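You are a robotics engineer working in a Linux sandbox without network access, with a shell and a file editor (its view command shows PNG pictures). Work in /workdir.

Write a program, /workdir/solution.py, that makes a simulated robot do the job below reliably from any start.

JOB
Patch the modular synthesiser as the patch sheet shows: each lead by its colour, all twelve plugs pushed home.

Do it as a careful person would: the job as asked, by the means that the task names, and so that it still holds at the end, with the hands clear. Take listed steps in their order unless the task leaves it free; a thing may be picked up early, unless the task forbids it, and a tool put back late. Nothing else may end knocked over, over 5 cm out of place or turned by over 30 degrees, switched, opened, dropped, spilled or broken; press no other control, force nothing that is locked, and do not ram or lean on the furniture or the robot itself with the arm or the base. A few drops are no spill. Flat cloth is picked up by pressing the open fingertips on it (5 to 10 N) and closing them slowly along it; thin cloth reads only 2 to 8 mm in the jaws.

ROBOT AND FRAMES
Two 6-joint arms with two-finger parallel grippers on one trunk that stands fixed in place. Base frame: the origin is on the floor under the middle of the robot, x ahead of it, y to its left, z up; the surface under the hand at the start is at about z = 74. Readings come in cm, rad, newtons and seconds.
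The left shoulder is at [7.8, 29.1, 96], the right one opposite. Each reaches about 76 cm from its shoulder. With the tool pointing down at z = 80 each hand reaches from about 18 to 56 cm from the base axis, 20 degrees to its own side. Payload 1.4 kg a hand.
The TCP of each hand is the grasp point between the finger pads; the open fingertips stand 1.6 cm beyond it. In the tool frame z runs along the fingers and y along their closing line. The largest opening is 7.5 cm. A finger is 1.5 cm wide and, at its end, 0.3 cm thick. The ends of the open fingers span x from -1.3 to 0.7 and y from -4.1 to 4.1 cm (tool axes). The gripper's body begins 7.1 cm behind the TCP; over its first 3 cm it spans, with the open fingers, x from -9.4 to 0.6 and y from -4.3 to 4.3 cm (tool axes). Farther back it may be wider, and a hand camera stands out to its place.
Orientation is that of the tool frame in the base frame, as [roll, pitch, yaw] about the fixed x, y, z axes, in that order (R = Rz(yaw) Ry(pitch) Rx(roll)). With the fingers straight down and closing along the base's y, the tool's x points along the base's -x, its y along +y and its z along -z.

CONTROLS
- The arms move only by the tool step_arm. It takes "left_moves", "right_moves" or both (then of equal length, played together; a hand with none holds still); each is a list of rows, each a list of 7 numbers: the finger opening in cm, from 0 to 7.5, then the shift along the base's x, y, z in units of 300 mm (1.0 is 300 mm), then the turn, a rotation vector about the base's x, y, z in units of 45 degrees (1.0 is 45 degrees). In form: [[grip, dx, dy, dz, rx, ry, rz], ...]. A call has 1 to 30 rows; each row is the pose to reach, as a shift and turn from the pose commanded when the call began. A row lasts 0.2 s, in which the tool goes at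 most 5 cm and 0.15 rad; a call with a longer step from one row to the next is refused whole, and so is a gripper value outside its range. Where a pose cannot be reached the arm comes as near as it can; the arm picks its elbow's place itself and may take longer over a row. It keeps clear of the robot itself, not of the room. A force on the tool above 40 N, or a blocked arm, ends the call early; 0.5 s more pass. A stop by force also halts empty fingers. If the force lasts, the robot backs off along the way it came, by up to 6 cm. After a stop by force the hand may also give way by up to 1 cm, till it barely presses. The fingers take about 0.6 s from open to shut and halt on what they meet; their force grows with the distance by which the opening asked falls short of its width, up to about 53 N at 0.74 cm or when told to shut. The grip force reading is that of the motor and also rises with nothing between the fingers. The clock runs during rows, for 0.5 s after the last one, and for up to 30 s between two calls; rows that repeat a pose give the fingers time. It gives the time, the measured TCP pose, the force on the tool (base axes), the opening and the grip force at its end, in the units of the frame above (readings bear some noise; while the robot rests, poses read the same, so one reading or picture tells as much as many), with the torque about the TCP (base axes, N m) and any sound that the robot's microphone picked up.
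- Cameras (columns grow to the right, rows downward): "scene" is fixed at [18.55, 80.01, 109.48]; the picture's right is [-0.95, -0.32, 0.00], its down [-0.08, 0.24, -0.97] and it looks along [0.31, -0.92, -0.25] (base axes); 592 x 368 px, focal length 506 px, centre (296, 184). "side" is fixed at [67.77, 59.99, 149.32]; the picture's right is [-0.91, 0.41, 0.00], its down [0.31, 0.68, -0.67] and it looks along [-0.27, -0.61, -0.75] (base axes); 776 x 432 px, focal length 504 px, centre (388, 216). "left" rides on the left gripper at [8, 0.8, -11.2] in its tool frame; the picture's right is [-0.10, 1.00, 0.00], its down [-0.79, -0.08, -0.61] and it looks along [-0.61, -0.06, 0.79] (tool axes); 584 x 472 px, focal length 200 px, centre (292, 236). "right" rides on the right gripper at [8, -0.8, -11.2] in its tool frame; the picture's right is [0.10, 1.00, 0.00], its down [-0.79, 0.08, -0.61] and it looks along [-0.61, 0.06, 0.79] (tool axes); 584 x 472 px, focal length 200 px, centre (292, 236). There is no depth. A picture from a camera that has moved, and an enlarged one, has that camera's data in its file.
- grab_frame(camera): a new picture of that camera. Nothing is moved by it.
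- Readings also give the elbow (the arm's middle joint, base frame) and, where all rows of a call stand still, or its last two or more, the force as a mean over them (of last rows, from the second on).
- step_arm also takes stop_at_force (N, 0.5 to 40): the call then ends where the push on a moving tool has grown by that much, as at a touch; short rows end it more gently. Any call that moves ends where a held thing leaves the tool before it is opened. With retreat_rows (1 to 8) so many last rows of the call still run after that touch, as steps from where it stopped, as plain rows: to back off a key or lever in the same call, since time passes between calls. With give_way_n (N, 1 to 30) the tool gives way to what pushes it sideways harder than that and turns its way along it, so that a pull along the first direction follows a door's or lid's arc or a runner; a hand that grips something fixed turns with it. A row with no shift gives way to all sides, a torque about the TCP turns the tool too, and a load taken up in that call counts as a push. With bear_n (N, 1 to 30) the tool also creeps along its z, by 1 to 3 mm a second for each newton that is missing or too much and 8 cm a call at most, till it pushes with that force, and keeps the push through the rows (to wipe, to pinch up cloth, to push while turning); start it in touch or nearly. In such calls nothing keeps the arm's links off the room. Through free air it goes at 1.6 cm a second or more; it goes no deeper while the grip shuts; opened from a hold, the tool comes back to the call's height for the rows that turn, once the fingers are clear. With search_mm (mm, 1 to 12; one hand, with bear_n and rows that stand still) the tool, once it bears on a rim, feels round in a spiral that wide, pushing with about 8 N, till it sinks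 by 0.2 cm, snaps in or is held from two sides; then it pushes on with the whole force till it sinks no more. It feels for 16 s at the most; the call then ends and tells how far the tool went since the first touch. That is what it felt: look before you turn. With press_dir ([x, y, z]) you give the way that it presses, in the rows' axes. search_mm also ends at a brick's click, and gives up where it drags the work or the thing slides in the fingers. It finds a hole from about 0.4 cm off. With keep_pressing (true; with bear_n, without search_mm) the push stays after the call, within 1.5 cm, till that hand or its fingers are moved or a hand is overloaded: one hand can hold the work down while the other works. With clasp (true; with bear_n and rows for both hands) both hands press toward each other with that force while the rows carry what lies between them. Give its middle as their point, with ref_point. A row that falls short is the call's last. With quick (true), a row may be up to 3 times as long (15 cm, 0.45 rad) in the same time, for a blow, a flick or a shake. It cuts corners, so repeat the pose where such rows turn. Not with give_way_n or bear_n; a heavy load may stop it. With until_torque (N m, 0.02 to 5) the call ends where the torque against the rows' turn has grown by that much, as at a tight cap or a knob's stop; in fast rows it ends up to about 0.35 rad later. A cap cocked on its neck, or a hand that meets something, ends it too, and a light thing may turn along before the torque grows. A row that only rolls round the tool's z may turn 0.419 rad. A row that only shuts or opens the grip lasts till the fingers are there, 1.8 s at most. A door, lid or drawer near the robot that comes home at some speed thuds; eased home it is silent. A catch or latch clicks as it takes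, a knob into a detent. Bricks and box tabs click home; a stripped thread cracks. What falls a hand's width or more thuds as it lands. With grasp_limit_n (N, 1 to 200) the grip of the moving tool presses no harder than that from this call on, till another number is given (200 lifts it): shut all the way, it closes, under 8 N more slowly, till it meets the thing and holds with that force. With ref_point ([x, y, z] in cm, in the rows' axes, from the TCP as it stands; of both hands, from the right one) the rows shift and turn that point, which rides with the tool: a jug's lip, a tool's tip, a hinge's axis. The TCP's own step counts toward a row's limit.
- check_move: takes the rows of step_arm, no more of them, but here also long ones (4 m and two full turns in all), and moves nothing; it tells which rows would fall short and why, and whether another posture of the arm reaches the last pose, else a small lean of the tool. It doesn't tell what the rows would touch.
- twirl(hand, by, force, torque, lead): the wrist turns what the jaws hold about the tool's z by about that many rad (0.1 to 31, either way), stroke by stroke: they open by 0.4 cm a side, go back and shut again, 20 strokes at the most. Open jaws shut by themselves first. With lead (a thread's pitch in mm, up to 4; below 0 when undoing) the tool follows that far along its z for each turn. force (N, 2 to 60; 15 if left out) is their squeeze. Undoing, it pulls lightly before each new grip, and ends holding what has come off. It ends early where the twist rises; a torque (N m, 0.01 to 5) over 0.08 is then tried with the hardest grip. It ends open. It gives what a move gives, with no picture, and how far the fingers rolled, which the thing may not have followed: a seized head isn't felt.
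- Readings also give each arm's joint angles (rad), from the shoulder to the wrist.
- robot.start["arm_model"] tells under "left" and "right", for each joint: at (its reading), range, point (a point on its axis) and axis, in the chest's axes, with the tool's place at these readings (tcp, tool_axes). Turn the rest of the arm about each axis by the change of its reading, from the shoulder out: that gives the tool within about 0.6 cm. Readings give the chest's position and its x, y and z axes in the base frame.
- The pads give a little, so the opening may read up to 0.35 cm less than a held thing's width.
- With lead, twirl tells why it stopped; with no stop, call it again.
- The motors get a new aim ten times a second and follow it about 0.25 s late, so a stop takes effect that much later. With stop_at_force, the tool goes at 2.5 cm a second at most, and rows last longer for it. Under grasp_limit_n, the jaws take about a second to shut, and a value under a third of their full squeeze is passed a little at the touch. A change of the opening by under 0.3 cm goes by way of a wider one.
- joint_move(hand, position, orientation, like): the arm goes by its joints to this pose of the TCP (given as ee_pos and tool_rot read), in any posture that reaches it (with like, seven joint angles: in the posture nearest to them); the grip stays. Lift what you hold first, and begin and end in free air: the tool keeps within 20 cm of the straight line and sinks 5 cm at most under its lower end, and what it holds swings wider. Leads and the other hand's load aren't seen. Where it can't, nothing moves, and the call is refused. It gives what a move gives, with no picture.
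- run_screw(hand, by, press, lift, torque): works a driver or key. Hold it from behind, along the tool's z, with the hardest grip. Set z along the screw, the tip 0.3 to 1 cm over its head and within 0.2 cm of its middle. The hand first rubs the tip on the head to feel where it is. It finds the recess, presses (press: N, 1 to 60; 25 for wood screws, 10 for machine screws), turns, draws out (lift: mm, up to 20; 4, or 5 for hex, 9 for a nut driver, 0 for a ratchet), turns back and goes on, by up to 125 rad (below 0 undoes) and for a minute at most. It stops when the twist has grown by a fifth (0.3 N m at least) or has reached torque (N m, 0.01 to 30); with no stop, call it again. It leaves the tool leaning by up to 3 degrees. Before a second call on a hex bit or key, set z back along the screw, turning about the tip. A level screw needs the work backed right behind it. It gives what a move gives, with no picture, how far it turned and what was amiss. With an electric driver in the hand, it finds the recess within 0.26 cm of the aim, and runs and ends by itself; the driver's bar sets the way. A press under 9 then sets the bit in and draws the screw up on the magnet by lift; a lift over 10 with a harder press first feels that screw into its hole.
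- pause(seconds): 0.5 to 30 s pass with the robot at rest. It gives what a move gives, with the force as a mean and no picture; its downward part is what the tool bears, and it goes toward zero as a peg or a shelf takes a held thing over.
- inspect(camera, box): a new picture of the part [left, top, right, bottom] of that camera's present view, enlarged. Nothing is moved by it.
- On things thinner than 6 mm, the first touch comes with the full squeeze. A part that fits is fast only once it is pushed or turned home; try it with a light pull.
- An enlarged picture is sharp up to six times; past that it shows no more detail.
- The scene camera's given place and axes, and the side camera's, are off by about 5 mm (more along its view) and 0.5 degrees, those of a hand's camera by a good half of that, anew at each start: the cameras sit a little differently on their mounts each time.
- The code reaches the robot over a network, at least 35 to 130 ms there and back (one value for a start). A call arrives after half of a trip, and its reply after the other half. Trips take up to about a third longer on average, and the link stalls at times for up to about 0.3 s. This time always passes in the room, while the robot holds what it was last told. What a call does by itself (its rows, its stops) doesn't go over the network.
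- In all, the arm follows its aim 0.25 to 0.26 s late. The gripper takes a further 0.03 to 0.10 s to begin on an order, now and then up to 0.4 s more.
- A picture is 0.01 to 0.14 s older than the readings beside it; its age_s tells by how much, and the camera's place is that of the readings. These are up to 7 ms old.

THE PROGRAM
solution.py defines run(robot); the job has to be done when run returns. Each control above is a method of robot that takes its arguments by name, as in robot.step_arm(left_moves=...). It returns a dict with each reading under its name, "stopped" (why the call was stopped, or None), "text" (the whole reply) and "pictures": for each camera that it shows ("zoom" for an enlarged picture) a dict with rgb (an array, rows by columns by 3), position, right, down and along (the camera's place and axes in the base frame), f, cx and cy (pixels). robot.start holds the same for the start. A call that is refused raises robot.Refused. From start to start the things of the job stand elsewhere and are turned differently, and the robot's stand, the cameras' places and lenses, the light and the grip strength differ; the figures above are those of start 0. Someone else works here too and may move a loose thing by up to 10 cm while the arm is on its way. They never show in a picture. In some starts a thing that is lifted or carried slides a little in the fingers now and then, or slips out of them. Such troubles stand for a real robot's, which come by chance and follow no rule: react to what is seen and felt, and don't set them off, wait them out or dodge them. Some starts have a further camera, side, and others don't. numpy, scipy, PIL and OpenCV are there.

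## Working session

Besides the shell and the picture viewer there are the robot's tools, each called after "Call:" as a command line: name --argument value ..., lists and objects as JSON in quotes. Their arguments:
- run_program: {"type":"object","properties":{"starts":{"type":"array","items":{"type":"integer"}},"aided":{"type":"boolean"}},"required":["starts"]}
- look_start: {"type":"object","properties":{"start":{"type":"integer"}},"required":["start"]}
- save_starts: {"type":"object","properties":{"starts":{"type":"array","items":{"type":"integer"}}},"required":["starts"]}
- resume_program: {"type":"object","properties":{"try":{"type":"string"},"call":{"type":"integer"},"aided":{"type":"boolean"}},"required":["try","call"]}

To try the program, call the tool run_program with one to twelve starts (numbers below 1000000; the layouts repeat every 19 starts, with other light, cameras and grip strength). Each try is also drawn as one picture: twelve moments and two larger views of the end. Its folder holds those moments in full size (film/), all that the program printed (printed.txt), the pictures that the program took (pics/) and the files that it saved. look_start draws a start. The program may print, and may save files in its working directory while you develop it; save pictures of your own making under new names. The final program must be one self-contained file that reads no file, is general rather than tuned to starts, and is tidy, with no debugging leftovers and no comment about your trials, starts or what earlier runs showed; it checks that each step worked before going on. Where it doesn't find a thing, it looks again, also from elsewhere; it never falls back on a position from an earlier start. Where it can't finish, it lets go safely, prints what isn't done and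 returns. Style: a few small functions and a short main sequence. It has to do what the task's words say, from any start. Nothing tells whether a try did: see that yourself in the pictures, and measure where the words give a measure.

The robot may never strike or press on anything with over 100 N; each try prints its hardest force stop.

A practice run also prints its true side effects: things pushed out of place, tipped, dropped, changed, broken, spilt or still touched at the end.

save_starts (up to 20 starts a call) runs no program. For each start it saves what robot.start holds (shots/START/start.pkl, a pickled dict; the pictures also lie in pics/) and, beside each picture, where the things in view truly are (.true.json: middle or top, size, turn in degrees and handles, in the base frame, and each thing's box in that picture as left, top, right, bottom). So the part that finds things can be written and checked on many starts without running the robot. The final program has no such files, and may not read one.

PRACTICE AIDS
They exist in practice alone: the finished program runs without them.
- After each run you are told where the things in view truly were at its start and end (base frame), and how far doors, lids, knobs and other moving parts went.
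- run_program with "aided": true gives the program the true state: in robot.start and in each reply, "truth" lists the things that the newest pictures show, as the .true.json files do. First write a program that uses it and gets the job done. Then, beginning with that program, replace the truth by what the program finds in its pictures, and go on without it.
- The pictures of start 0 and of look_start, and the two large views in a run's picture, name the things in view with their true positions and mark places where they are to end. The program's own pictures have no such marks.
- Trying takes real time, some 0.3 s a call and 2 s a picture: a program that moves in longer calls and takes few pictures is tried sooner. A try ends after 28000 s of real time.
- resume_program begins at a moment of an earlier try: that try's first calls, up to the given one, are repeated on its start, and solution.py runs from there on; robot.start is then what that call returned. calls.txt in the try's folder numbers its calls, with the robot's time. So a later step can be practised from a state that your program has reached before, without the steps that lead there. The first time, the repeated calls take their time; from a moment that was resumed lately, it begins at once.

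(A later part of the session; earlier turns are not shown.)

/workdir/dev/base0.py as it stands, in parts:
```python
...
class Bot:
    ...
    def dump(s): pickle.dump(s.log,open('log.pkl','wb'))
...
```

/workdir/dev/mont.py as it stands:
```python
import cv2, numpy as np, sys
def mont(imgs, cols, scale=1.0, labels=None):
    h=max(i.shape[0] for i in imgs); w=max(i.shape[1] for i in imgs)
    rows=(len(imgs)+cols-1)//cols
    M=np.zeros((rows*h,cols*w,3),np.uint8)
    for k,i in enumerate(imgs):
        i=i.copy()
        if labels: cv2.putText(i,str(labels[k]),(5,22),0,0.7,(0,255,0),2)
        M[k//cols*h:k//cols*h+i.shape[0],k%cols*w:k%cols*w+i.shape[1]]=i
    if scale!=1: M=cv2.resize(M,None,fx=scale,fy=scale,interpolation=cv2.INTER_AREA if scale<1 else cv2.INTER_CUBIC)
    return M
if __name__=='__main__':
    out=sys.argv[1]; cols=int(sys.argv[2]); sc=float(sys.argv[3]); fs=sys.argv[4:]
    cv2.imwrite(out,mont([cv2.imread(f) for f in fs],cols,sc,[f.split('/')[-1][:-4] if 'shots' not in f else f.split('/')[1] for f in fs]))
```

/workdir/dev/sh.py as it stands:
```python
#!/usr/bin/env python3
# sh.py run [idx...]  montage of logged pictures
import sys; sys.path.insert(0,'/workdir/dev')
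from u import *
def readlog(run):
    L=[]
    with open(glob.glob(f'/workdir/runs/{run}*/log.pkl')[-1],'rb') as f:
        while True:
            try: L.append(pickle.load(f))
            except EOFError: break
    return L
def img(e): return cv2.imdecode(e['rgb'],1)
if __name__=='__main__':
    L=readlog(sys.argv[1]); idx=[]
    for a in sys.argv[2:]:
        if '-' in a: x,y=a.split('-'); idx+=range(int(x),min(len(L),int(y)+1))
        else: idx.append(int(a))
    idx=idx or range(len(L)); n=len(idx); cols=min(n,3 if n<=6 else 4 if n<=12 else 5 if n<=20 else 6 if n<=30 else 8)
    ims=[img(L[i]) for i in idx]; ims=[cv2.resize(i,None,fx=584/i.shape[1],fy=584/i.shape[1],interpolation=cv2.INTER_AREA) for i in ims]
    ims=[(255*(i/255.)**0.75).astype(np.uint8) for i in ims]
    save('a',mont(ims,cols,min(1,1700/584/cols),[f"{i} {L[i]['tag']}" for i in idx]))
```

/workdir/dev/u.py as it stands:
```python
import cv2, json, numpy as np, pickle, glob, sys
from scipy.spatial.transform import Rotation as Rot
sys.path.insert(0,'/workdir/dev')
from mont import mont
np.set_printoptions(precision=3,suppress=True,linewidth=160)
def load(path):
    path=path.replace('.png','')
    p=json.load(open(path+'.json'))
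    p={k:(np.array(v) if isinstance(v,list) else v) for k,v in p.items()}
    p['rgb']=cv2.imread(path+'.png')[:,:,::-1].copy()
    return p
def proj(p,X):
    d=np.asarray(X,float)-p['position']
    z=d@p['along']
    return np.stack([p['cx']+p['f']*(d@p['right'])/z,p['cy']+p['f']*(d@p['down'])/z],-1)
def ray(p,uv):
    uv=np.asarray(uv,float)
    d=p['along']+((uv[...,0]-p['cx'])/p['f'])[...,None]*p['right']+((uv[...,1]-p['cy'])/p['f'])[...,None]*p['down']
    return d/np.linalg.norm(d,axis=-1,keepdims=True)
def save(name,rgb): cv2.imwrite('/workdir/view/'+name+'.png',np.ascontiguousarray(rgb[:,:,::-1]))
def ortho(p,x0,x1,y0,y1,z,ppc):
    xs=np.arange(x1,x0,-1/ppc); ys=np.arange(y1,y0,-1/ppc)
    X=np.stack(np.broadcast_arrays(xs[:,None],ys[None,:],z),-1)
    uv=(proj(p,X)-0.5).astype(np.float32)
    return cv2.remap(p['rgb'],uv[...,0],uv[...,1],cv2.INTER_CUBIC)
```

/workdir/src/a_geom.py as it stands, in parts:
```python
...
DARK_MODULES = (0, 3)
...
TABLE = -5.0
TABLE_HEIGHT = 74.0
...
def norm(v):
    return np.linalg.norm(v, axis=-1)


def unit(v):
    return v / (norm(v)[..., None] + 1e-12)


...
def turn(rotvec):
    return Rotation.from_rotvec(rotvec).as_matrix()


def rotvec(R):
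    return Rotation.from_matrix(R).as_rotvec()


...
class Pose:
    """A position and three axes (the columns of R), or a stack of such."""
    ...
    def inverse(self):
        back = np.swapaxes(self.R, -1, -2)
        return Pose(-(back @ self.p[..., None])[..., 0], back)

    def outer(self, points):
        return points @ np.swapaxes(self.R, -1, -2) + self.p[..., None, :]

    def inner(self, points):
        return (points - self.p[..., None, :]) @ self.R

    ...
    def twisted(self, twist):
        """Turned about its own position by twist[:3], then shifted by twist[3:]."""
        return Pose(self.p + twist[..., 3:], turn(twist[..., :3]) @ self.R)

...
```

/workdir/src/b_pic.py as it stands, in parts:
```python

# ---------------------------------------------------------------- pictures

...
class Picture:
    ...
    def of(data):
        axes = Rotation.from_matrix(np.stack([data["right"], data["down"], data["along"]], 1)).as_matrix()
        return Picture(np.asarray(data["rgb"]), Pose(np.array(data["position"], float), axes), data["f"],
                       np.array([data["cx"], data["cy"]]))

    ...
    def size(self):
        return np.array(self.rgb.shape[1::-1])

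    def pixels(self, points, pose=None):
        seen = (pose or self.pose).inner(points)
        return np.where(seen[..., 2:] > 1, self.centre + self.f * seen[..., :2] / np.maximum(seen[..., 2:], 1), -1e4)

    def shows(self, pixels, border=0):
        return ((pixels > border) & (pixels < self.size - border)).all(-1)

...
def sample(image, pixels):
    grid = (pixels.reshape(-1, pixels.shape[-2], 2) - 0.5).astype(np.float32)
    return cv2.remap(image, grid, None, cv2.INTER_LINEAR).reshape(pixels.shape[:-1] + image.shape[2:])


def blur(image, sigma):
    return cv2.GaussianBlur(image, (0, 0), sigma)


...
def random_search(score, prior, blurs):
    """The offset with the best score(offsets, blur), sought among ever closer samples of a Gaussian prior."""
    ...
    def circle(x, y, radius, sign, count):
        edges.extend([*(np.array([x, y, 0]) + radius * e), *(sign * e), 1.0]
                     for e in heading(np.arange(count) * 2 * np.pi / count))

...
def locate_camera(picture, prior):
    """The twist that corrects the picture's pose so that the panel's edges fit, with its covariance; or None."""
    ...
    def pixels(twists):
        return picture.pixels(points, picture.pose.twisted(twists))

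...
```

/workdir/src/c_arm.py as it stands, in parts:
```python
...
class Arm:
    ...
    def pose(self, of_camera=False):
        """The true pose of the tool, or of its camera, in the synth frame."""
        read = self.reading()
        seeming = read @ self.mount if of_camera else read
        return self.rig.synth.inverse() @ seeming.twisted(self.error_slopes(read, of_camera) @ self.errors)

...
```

View /workdir/view/a.png

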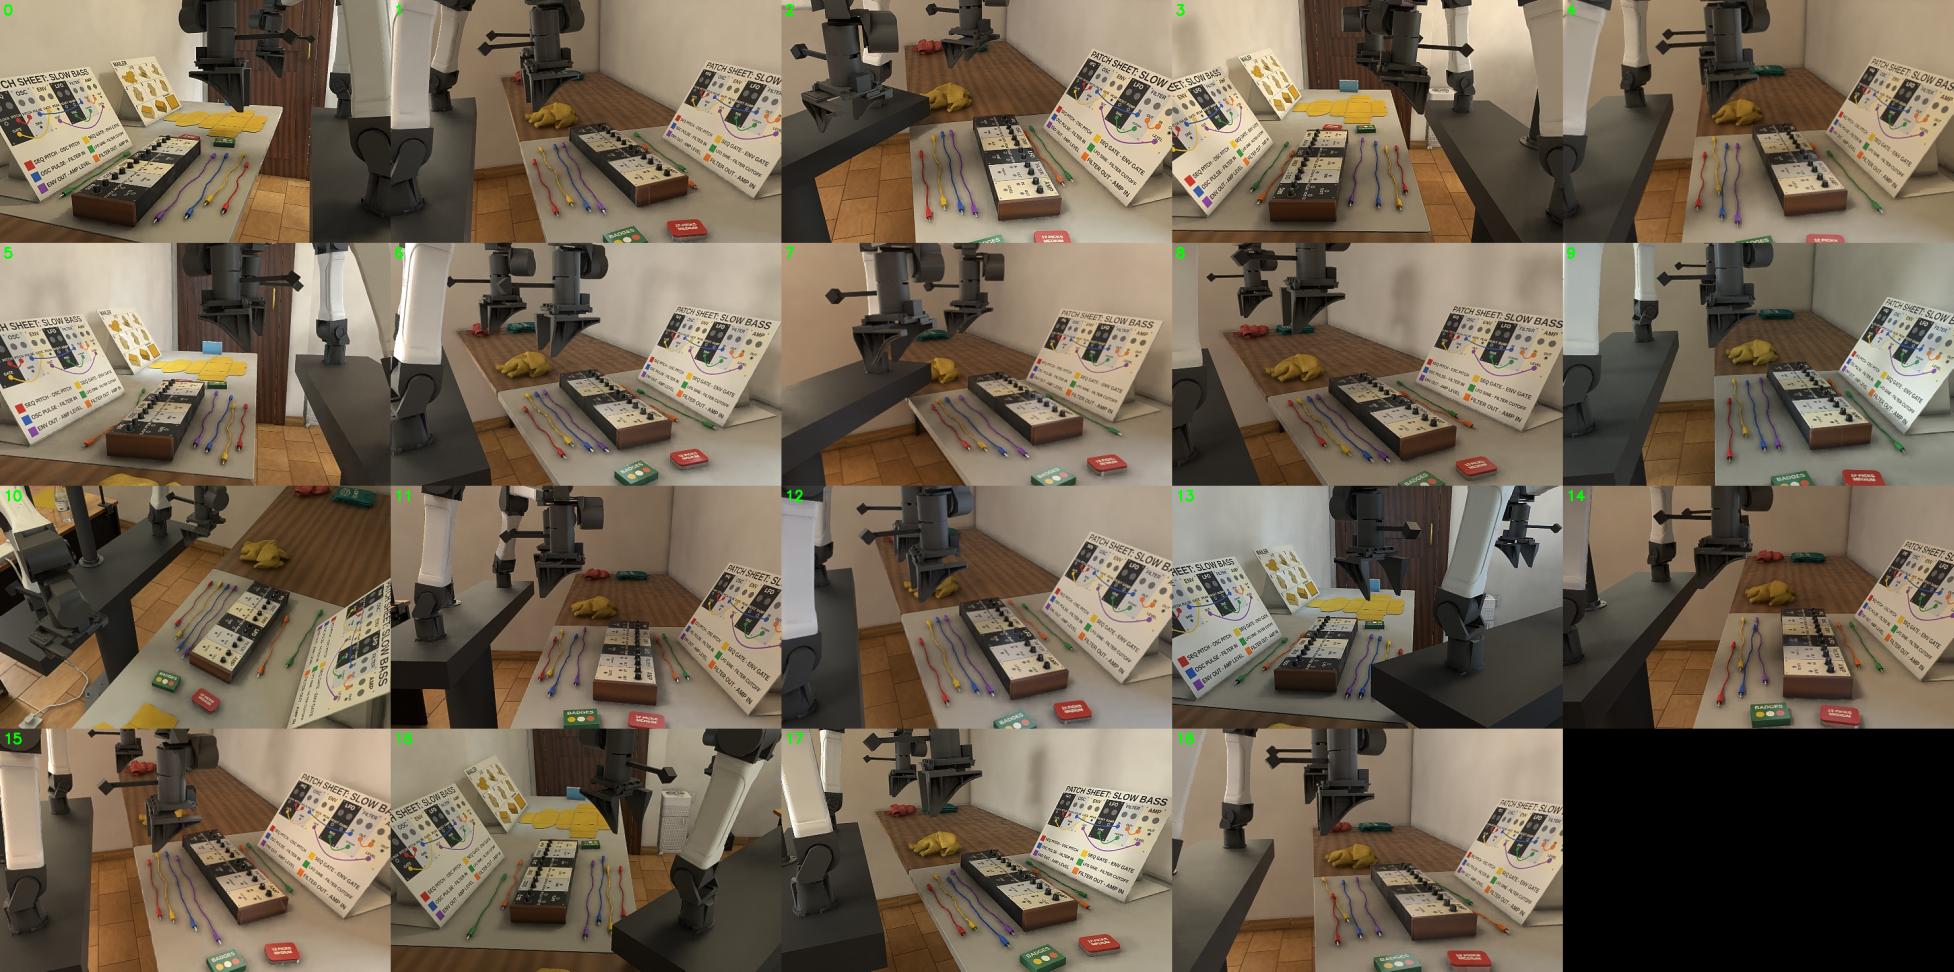

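View /workdir/view/b.png

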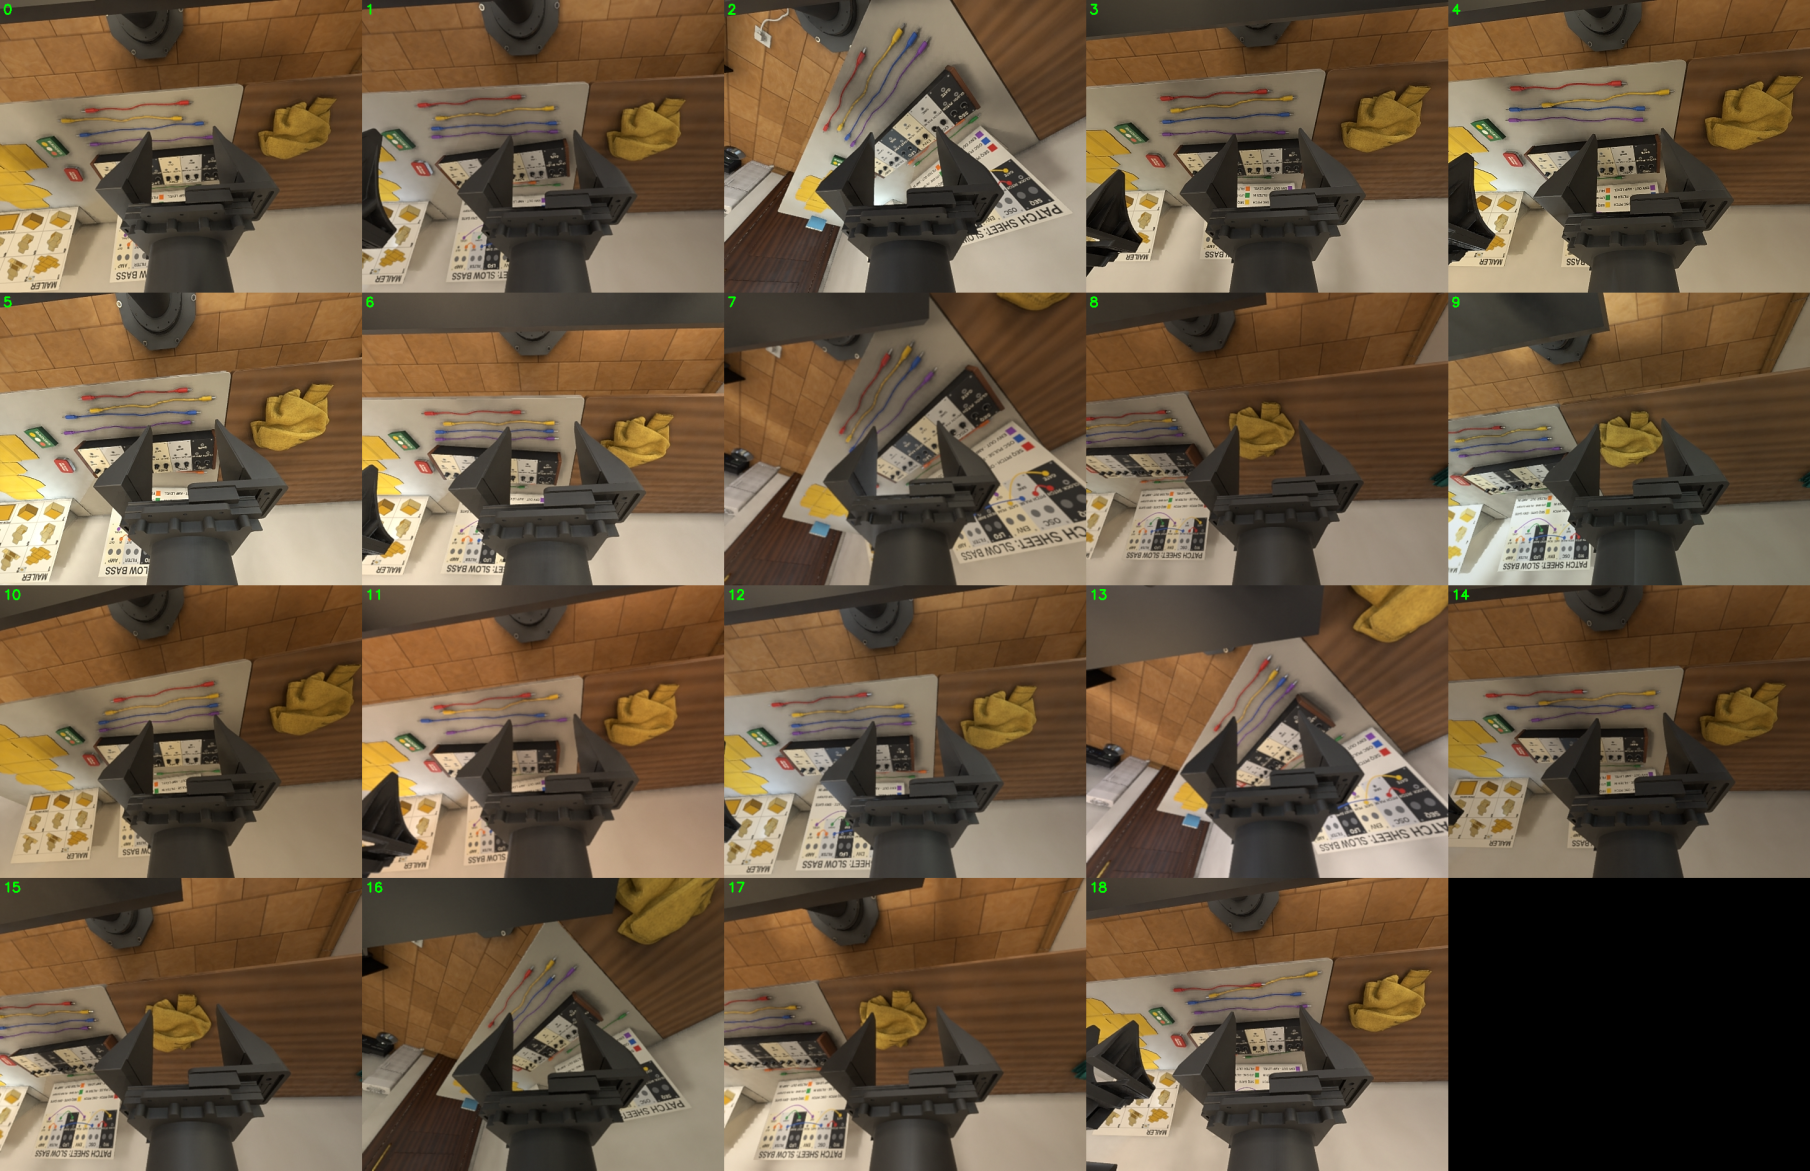

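```bash
cd /workdir; cat >> src/b_pic.py <<'E'


def flat_pose(x, y, yaw):
    return Pose(np.stack([x, y, 0 * x + TABLE_HEIGHT - TABLE], -1), turn(np.multiply.outer(yaw, Z)))


def likely_synth_poses(picture):
    """The poses in the base frame at which the picture best matches the modules' pattern of dark and light."""
    x, y = np.meshgrid([-5, -2, 1.5, 7.3], np.arange(-20.1, 21, 1.75))
    points = np.stack([x.ravel(), y.ravel(), 0 * x.ravel()], 1)
    pattern = np.where(np.isin((21 - points[:, 1]) // 7, DARK_MODULES), -1.0, 1.0)
    pattern = unit(pattern - pattern.mean())
    grey = blur(np.log(picture.rgb.astype(np.float32).mean(2) + 25), 1.0)

    def match(places):
        seen = sample(grey, picture.pixels(flat_pose(*places.T).outer(points)))
        seen -= seen.mean(1, keepdims=True)
        return seen @ pattern / (norm(seen) + 1)

    grid = np.stack(np.meshgrid(np.arange(25, 80, 2.0), np.arange(-60, 60, 2.0), np.arange(-1.6, 1.6, 0.08)), -1)
    grid = grid.reshape(-1, 3)
    scores = np.concatenate([match(part) for part in np.array_split(grid, 20)])
    for _ in range(3):
        rough = grid[np.argmax(scores)]
        scores[norm((grid - rough) / [6, 6, 0.3]) < 1] = -1
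        yield flat_pose(*rough + random_search(lambda by, _: match(rough + by), np.diag([1, 1, 0.04]) ** 2, range(4)))
E
cat > dev/lib.py <<'E'
import sys,glob; sys.path.insert(0,'/workdir/dev')
from u import *
from sh import readlog,img
for f in sorted(glob.glob('/workdir/src/[a-y]_*.py'))+['/workdir/src/dev.py']: exec(compile(open(f).read(),f,'exec'))
def keep(*a,**k): pass
def pic(e): 
    p=Picture(img(e),Pose(e['p'],e['R']),e['f'],e['centre']); return p
def start(i): return pickle.load(open(f'/workdir/shots/{i}/start.pkl','rb'))
E
cat > dev/t5.py <<'E'
exec(open('/workdir/dev/lib.py').read())
import time
S={}; ims=[]
for i in range(19):
    p=Picture.of(start(i)['pictures']['scene']); t=time.time()
    for k,s in enumerate(likely_synth_poses(p)):
        q=replace(p,pose=s.inverse()@p.pose)
        # prior: camera errors + synth placement
        f=locate_camera(q,placement_doubt(q))
        if f: break
    if f: q.pose=q.pose.twisted(f[0]); s2=p.pose@q.pose.inverse()
    print(i,k,bool(f),s.p,np.degrees(rotvec(s.R))[2].round(1),s2.p,np.degrees(rotvec(s2.R)),round(time.time()-t,1))
    S[i]=(np.r_[s2.p[:2],79],turn(rotvec(s2.R)[2]*Z),q.pose.p,q.pose.R)
pickle.dump(S,open('/workdir/dev/synths.pkl','wb'))
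E
cat >> src/b_pic.py <<'E'


def placement_doubt(picture):
    """The covariance of a picture's twist while the synth's pose is known only roughly."""
    lever = np.eye(6)
    lever[3:, :3] = np.cross(np.eye(3), picture.pose.p).T
    return lever @ np.diag([0.008, 0.008, 0.02, 0.6, 0.8, 0.6]) ** 2 @ lever.T
E
python3 dev/t5.py 2>&1 | cut -c1-170
```

```text
   0.0 panel 304 504 207 236 doubt 3.2 [-0.45 -0.06  0.16] [-0.84  2.12  0.21]
0 0 True [53.19  9.72 79.  ] 0.9 [53.82  7.75 78.18] [0.45 0.06 0.7 ] 1.0
   0.0 panel 288 504 204 236 doubt 2.9 [0.34 0.32 0.03] [ 0.76 -0.35 -0.26]
1 0 True [55.24 -3.95 79.  ] 6.0 [54.73 -3.9  79.03] [-0.33 -0.34  5.97] 0.7
   0.0 panel 341 504 225 236 doubt 3.0 [ 0.33 -0.08  0.07] [ 0.41 -0.48 -0.52]
2 0 True [47.67 36.62 79.  ] 41.3 [47.26 36.51 79.06] [-0.34 -0.04 41.27] 0.6
   0.0 panel 357 504 211 236 doubt 2.9 [0.17 0.09 0.16] [ 0.44 -1.43 -0.25]
3 0 True [50.83 -6.63 79.  ] 0.2 [50.23 -5.34 79.5 ] [-0.17 -0.09  0.02] 0.6
   0.0 panel 289 504 215 236 doubt 3.0 [0.72 0.45 0.38] [ 0.82 -2.12 -0.11]
4 0 True [50.44 -1.34 79.  ] 3.1 [50.37  0.15 78.27] [-0.71 -0.47  2.74] 0.7
   0.0 panel 307 504 194 236 doubt 3.0 [-0.61 -0.15 -0.43] [ 0.34  2.14 -0.3 ]
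5 0 True [51.3   0.52 79.  ] 0.2 [51.5  -1.16 78.38] [0.61 0.15 0.64] 0.6
   0.0 panel 282 504 210 236 doubt 2.9 [0.55 0.02 0.14] [ 0.33 -1.05 -0.52]
6 0 True [ 53.45 -10.86  79.  ] -5.4 [ 53.39 -10.22  78.75] [-0.55  0.01 -5.53] 0.6
   0.0 panel 238 504 207 236 doubt 2.8 [0.96 0.67 0.65] [ 1.31 -1.91 -0.53]
7 0 True [44.41 39.86 79.  ] 42.1 [43.83 40.5  78.66] [-0.67 -1.   41.47] 0.6
   0.0 panel 294 504 222 236 doubt 3.1 [ 0.01  0.02 -0.22] [ 0.02 -0.3   0.11]
8 0 True [ 52.58 -11.31  79.  ] -2.9 [ 52.31 -10.85  78.88] [-0.01 -0.02 -2.71] 0.7
   0.0 panel 307 504 208 236 doubt 2.9 [-0.08  0.07 -0.43] [ 0.35  1.71 -0.41]
9 0 True [56.24 -1.49 79.  ] 2.5 [55.41 -2.98 79.56] [ 0.08 -0.06  2.89] 0.6
   0.0 panel 303 504 222 236 doubt 2.5 [ 0.06 -0.21 -0.12] [ 0.01 -0.01  0.15]
10 0 True [54.31  4.87 79.  ] -5.2 [53.86  4.77 78.89] [-0.05  0.21 -5.1 ] 0.6
   0.0 panel 321 504 219 236 doubt 2.8 [ 0.54 -0.01  0.13] [ 0.55 -2.07 -0.05]
11 0 True [ 54.38 -19.67  79.  ] -6.2 [ 54.19 -17.89  78.27] [-0.54  0.04 -6.36] 0.6
   0.0 panel 289 504 218 236 doubt 2.9 [-0.11  0.22  0.04] [ 0.87  0.57 -0.07]
12 0 True [53.18 -6.27 79.  ] -1.9 [52.51 -6.75 79.32] [ 0.11 -0.22 -1.93] 0.7
   0.0 panel 320 504 204 236 doubt 2.7 [-0.43 -0.02 -0.04] [ 0.75 -0.83 -1.11]
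13 0 True [49.61 34.14 79.  ] 48.8 [48.34 34.33 79.45] [ 0.39  0.2  48.8 ] 0.6
   0.0 panel 322 504 217 236 doubt 3.0 [-0.23  0.21 -0.09] [ 0.68  2.24 -0.46]
14 0 True [54.44 -1.23 79.  ] -2.1 [53.68 -3.29 79.81] [ 0.22 -0.22 -2.  ] 0.6
   0.0 panel 289 504 215 236 doubt 2.7 [-0.07  0.08 -0.35] [0.08 0.26 0.08]
15 0 True [55.39 -6.82 79.  ] 4.8 [54.95 -6.83 79.06] [ 0.07 -0.08  5.19] 0.7
   0.0 panel 320 504 218 236 doubt 2.5 [ 0.1  -0.01  0.11] [ 0.39 -1.28 -0.37]
16 0 True [55.44 28.14 79.  ] 45.1 [54.21 28.56 79.54] [-0.1  -0.03 44.95] 0.6
   0.0 panel 286 504 218 236 doubt 2.9 [-0.13  0.61 -0.46] [-0.05 -0.26  0.77]
17 0 True [ 52.71 -13.47  79.  ] -1.9 [ 52.52 -12.84  78.79] [ 0.12 -0.61 -1.4 ] 0.7
   0.0 panel 258 504 218 236 doubt 3.0 [ 0.18  0.01 -0.09] [ 0.28 -0.06 -0.27]
18 0 True [55.05  4.89 79.  ] 0.7 [54.65  4.9  79.02] [-0.18 -0.01  0.78] 0.7
```

```bash
cd /workdir; cat > dev/t6.py <<'E'
exec(open('/workdir/dev/lib.py').read())
S=pickle.load(open('dev/synths.pkl','rb'))
C={}
for i in range(19):
    st=start(i); syn=Pose(S[i][0],S[i][1])
    for cam in st['pictures']:
        p=Picture.of(st['pictures'][cam]); T=json.load(open(f'shots/{i}/pics/000_{cam}.true.json'))['things']
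        p.pose=syn.inverse()@p.pose
        g=np.array([[x,y,-5] for x in np.arange(-21,-8,1.) for y in np.arange(-24,24,1.)]); uv=p.pixels(g); uv=uv[p.shows(uv,2)]
        if len(uv)<100: continue
        tb=np.median(sample(p.rgb,uv).astype(float),0)
        C.setdefault('table',[]).append((tb,tb,cam,i))
        for t in T:
            if 'plug' in t['name']:
                b=t['box']; 
                if min(b[2]-b[0],b[3]-b[1])<5: continue
                u,v=(b[0]+b[2])//2,(b[1]+b[3])//2
                if not(2<u<p.size[0]-2 and 2<v<p.size[1]-2): continue
                w=p.rgb[v-1:v+2,u-1:u+2].reshape(-1,3).astype(float); n=w/tb; k=np.argsort(-(n.max(1)-n.min(1)))[:3]
                C.setdefault(t['name'][:-5],[]).append((w[k].mean(0),tb,cam,i))
        for nm,pt in (('wood',[-10,38,-5]),('wood',[0,45,-5]),('wood',[-15,50,-5])):
            uv=p.pixels(np.array([pt],float))
            if p.shows(uv,2)[0]: C.setdefault(nm,[]).append((sample(p.rgb,uv)[0].astype(float),tb,cam,i))
im=np.full((800,1600,3),255,np.uint8)
col=dict(red=(255,0,0),yellow=(200,200,0),blue=(0,0,255),green=(0,160,0),purple=(160,0,200),orange=(255,130,0),table=(0,0,0),wood=(120,70,40))
for k,v in C.items():
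    raw=np.array([a[0] for a in v]); n=raw/np.array([a[1] for a in v])
    hsv=cv2.cvtColor((n*0.6).astype(np.float32)[None],cv2.COLOR_RGB2HSV)[0]; h=(hsv[:,0]+30)%360-30
    print(k,len(v),np.median(raw,0),np.median(n,0),'hue',np.percentile(h,[5,25,50,75,95]),'sat',np.percentile(hsv[:,1],[5,50,95]))
    for j,a in enumerate((raw,n)):
        c=a/a.sum(1,keepdims=True); x=(c[:,0]-(c[:,1]+c[:,2])/2); y=(c[:,1]-c[:,2])*.866
        for xx,yy in zip(x,y): cv2.circle(im,(int(400+800*j+xx*650),int(400-yy*650)),2,col[k],-1)
save('a',im)
E
python3 dev/t6.py
```

```text
Traceback (most recent call last):
  File "/workdir/dev/t6.py", line 15, in <module>
    b=t['box'];
      ~^^^^^^^
KeyError: 'box'
```

View /workdir/view/a.png

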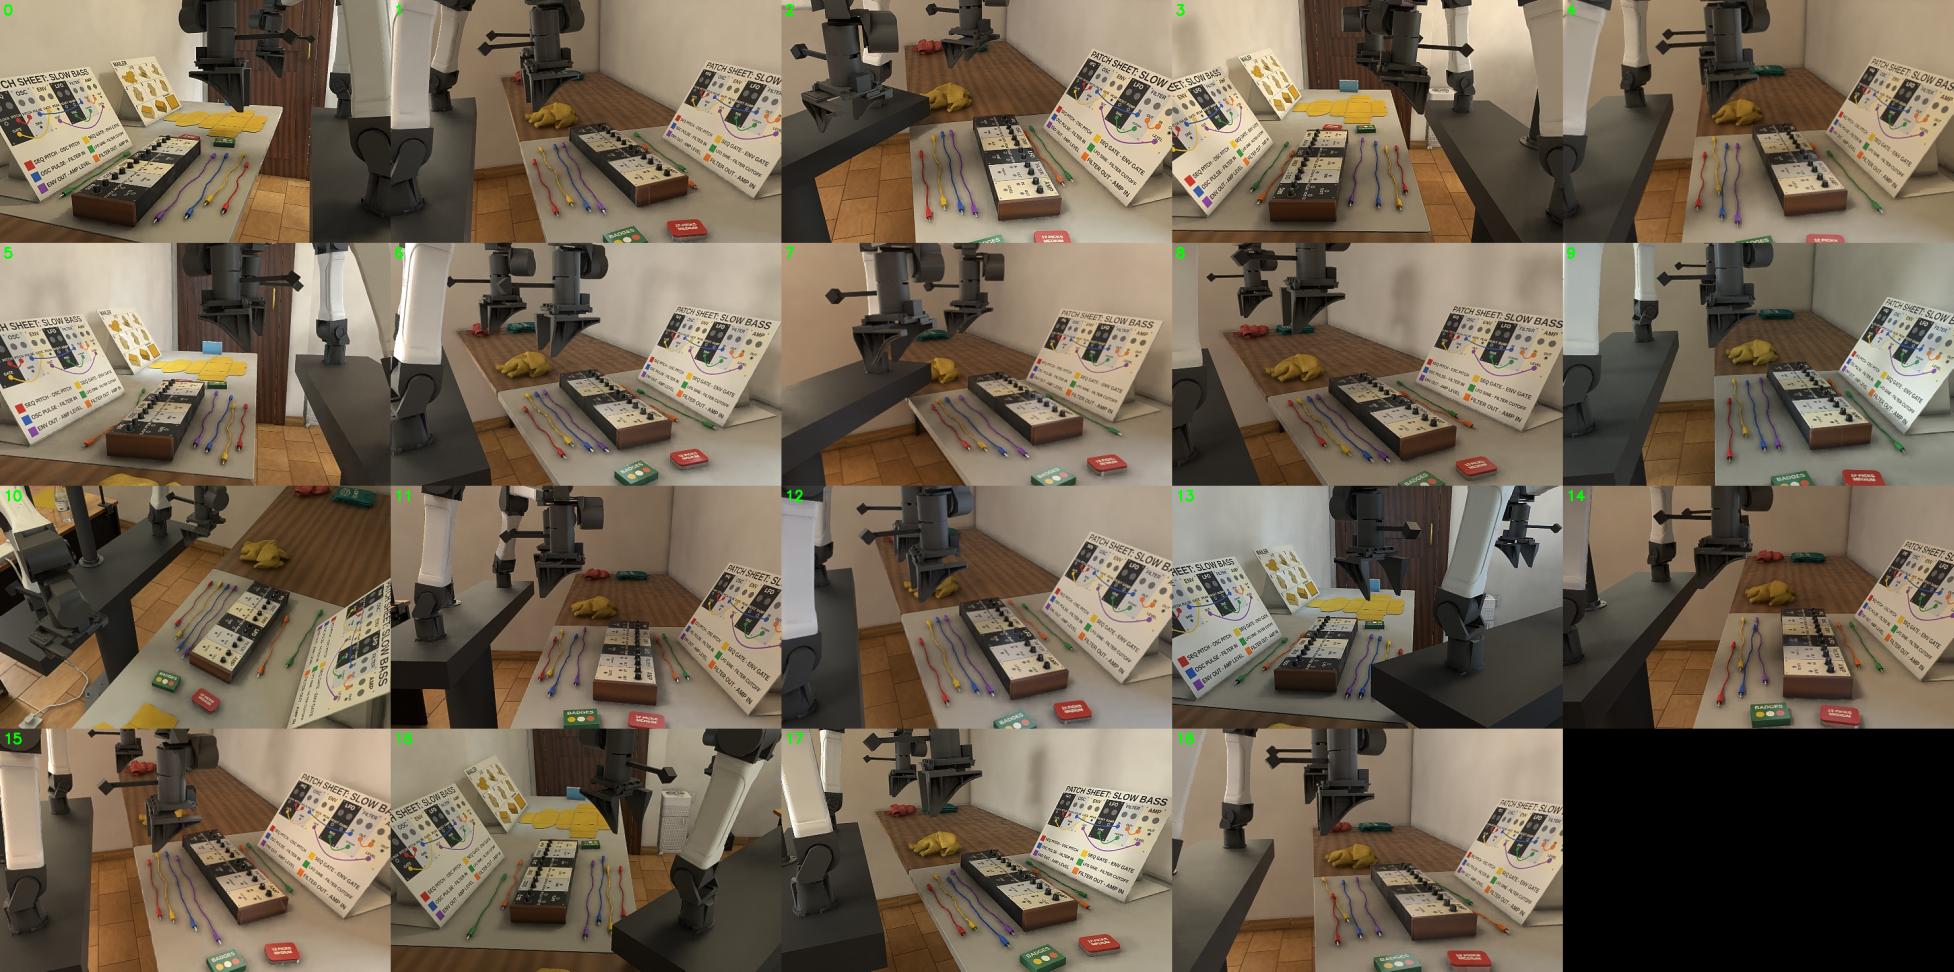

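```bash
cd /workdir; sed -i "s/if 'plug' in t\['name'\]:/if 'plug' in t['name'] and 'box' in t:/" dev/t6.py; python3 dev/t6.py
```

```text
table 76 [120.  106.5  90. ] [1. 1. 1.] hue [0. 0. 0. 0. 0.] sat [0. 0. 0.]
red 142 [151.83  48.    38.17] [1.26 0.46 0.44] hue [-1.3   0.41  1.43  2.29  3.22] sat [0.57 0.65 0.73]
yellow 141 [178.33 136.67  37.33] [1.47 1.27 0.4 ] hue [47.55 48.43 49.03 49.77 50.81] sat [0.62 0.72 0.8 ]
blue 141 [ 56.33  77.33 125.67] [0.47 0.73 1.4 ] hue [222.45 223.04 223.46 223.86 224.78] sat [0.61 0.66 0.73]
green 97 [52.33 98.   50.  ] [0.44 0.94 0.58] hue [129.42 133.61 135.74 137.31 141.21] sat [0.43 0.53 0.6 ]
purple 139 [109.    67.67 119.  ] [0.89 0.62 1.32] hue [259.14 262.26 263.81 265.14 267.99] sat [0.49 0.53 0.58]
wood 154 [88.5 63.  31. ] [0.73 0.6  0.34] hue [ 28.37  31.98  44.18  46.66 210.55] sat [0.05 0.57 0.76]
orange 3 [157.33  78.    31.33] [1.27 0.7  0.32] hue [23.26 23.46 23.71 24.13 24.47] sat [0.66 0.73 0.76]
```

```bash
cd /workdir; cat > dev/t7.py <<'E'
exec(open('/workdir/dev/lib.py').read())
S=pickle.load(open('dev/synths.pkl','rb'))
ims=[]
for i in range(19):
    st=start(i); syn=Pose(S[i][0],S[i][1]); p=Picture.of(st['pictures']['scene']); p.pose=Pose(S[i][2],S[i][3])
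    k=4; xs=np.arange(36,-30,-1/k); ys=np.arange(40,-48,-1/k)
    P=np.stack(np.broadcast_arrays(xs[:,None],ys[None,:],-5.),-1)
    o=sample(p.rgb,p.pixels(P)).copy()
    for x in range(-30,37,10): cv2.line(o,(0,(36-x)*k),(10000,(36-x)*k),(0,255,255) if x else (255,0,0),1)
    for y in range(-40,41,10): cv2.line(o,((40-y)*k,0),((40-y)*k,8),(0,255,255) if y else (255,0,0),2)
    ims.append(o)
    T={}
    for cam in st['pictures']:
        for t in json.load(open(f'shots/{i}/pics/000_{cam}.true.json'))['things']:
            if 'plug' in t['name']: T[(t['name'][0],tuple(t['centre']))]=1
    print(i,syn.p[:2].round(0),np.degrees(rotvec(syn.R))[2].round(0),' '.join(f"{n}({c[0]:.0f},{c[1]:.0f})" for n,c in sorted([(n,tuple(syn.inner(np.array([c]))[0])) for n,c in T])))
save('a',mont(ims,5,1,[str(i) for i in range(19)]))
E
python3 dev/t7.py
```

```text
0 [54.  8.] 1.0 b(-14,14) b(-14,-22) g(16,-14) g(17,14) p(-10,-21) p(-9,18) r(-21,-16) r(-21,10) y(-19,-24) y(-16,8)
1 [55. -4.] 6.0 b(-16,-17) b(-12,19) g(16,-10) g(18,19) p(-13,-19) p(-9,19) r(-23,-16) r(-21,11) y(-19,-13) y(-17,19)
2 [47. 37.] 41.0 b(-15,21) b(-13,-16) g(15,21) g(16,-8) p(-12,21) p(-10,-17) r(-22,9) r(-20,-17) y(-18,19) y(-17,-13)
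3 [50. -5.] 0.0 b(-15,-22) b(-15,14) g(15,-21) g(16,8) p(-10,-25) p(-8,13) r(-22,-18) r(-22,8) y(-20,15) y(-18,-17)
4 [50.  0.] 3.0 b(-18,-18) b(-14,18) g(16,7) g(16,-22) p(-15,-20) p(-11,18) r(-24,-13) r(-21,13) y(-19,-8) y(-18,25)
5 [52. -1.] 1.0 b(-14,-22) b(-12,15) g(16,-25) o(15,17) p(-9,-25) p(-9,13) r(-19,-14) r(-18,13) y(-15,19) y(-15,-13)
6 [ 53. -10.] -6.0 b(-15,18) b(-11,-18) g(17,9) g(21,-20) p(-12,19) p(-8,-20) r(-21,8) r(-18,-19) y(-18,18) y(-15,-14)
7 [44. 41.] 41.0 b(-15,16) b(-13,-21) g(16,6) g(17,-22) p(-11,16) p(-9,-23) r(-21,11) r(-19,-15) y(-18,15) y(-16,-17)
8 [ 52. -11.] -3.0 b(-13,19) b(-11,-17) g(19,-8) g(19,20) p(-10,20) p(-8,-18) r(-19,19) r(-18,-7) y(-16,19) y(-14,-13)
9 [55. -3.] 3.0 b(-16,-19) b(-14,18) g(13,-24) g(14,4) p(-13,-19) p(-9,20) r(-24,-21) r(-21,5) y(-19,-12) y(-18,20)
10 [54.  5.] -5.0 b(-15,18) b(-12,-18) g(20,-5) g(20,23) p(-12,19) p(-9,-20) r(-22,16) r(-19,-10) y(-18,18) y(-15,-14)
11 [ 54. -18.] -6.0 b(-17,17) b(-16,-19) g(14,22) g(17,-6) p(-15,24) p(-11,-14) r(-23,13) r(-20,-13) y(-23,21) y(-19,-11)
12 [53. -7.] -2.0 b(-13,20) b(-12,-16) g(19,21) g(19,-7) p(-10,21) p(-9,-17) r(-20,9) r(-19,-17) y(-16,19) y(-15,-13)
13 [48. 34.] 49.0 b(-14,-16) b(-12,20) g(16,-12) g(18,16) p(-11,-18) p(-9,20) r(-21,-5) r(-18,21) y(-17,-12) y(-15,20)
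14 [54. -3.] -2.0 b(-15,-20) b(-15,16) g(16,20) g(17,-8) p(-14,23) p(-10,-15) r(-20,3) r(-19,-23) y(-19,23) y(-16,-9)
15 [55. -7.] 5.0 b(-16,-19) b(-13,17) g(15,-15) g(17,13) p(-13,-25) p(-11,13) r(-23,-12) r(-20,14) y(-20,-15) y(-16,17)
16 [54. 29.] 45.0 b(-15,-16) b(-14,20) g(17,-1) g(17,27) p(-11,-13) p(-11,26) r(-20,-9) r(-20,18) y(-17,24) y(-16,-9)
17 [ 53. -13.] -1.0 b(-13,11) b(-12,-25) g(17,15) g(18,-13) p(-10,17) p(-9,-22) r(-20,8) r(-19,-18) y(-16,15) y(-16,-17)
18 [55.  5.] 1.0 b(-16,-17) b(-15,20) g(12,24) g(16,-4) p(-12,-17) p(-11,22) r(-21,-19) r(-20,7) y(-21,24) y(-17,-8)
```

View /workdir/view/a.png

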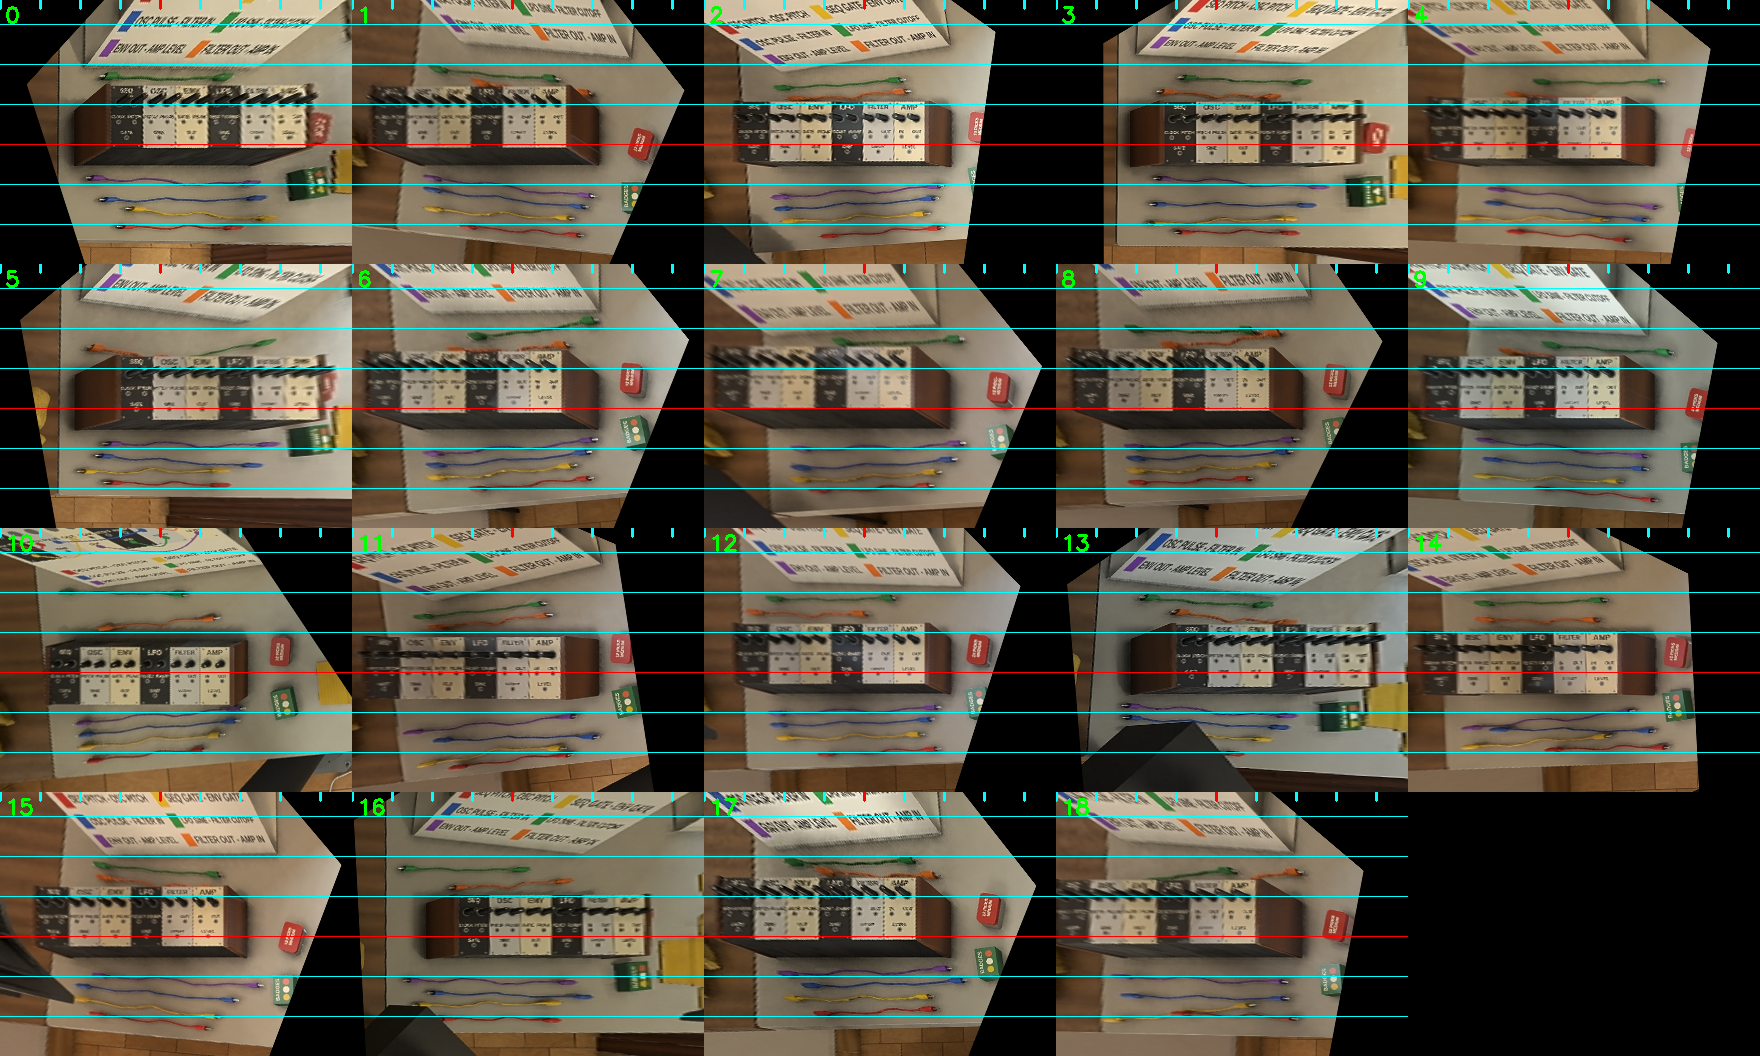

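```bash
cd /workdir; cat > dev/t8.py <<'E'
exec(open('/workdir/dev/lib.py').read())
ims=[]
lo=np.array([-6,-42,83.]);hi=np.array([14,42,90.])
if len(sys.argv)>1: v=np.array(sys.argv[1:],float); lo,hi=v[:3],v[3:]
for i,cam in ((0,'side'),(13,'scene'),(2,'scene'),(16,'scene')):
    p=Picture.of(start(i)['pictures'][cam]); o=(255*(p.rgb/255.)**.6).astype(np.uint8)
    import itertools
    C=np.array(list(itertools.product(*zip(lo,hi))))
    for a in range(8):
        for b in range(a):
            if (C[a]!=C[b]).sum()==1:
                for u in p.pixels(np.linspace(C[a],C[b],40)): cv2.circle(o,tuple(int(x) for x in u),1,(255,0,0),-1)
    ims.append(cv2.resize(o,(776,460)))
save('a',mont(ims,2,1))
E
python3 dev/t8.py
```

```text
(no output)
```

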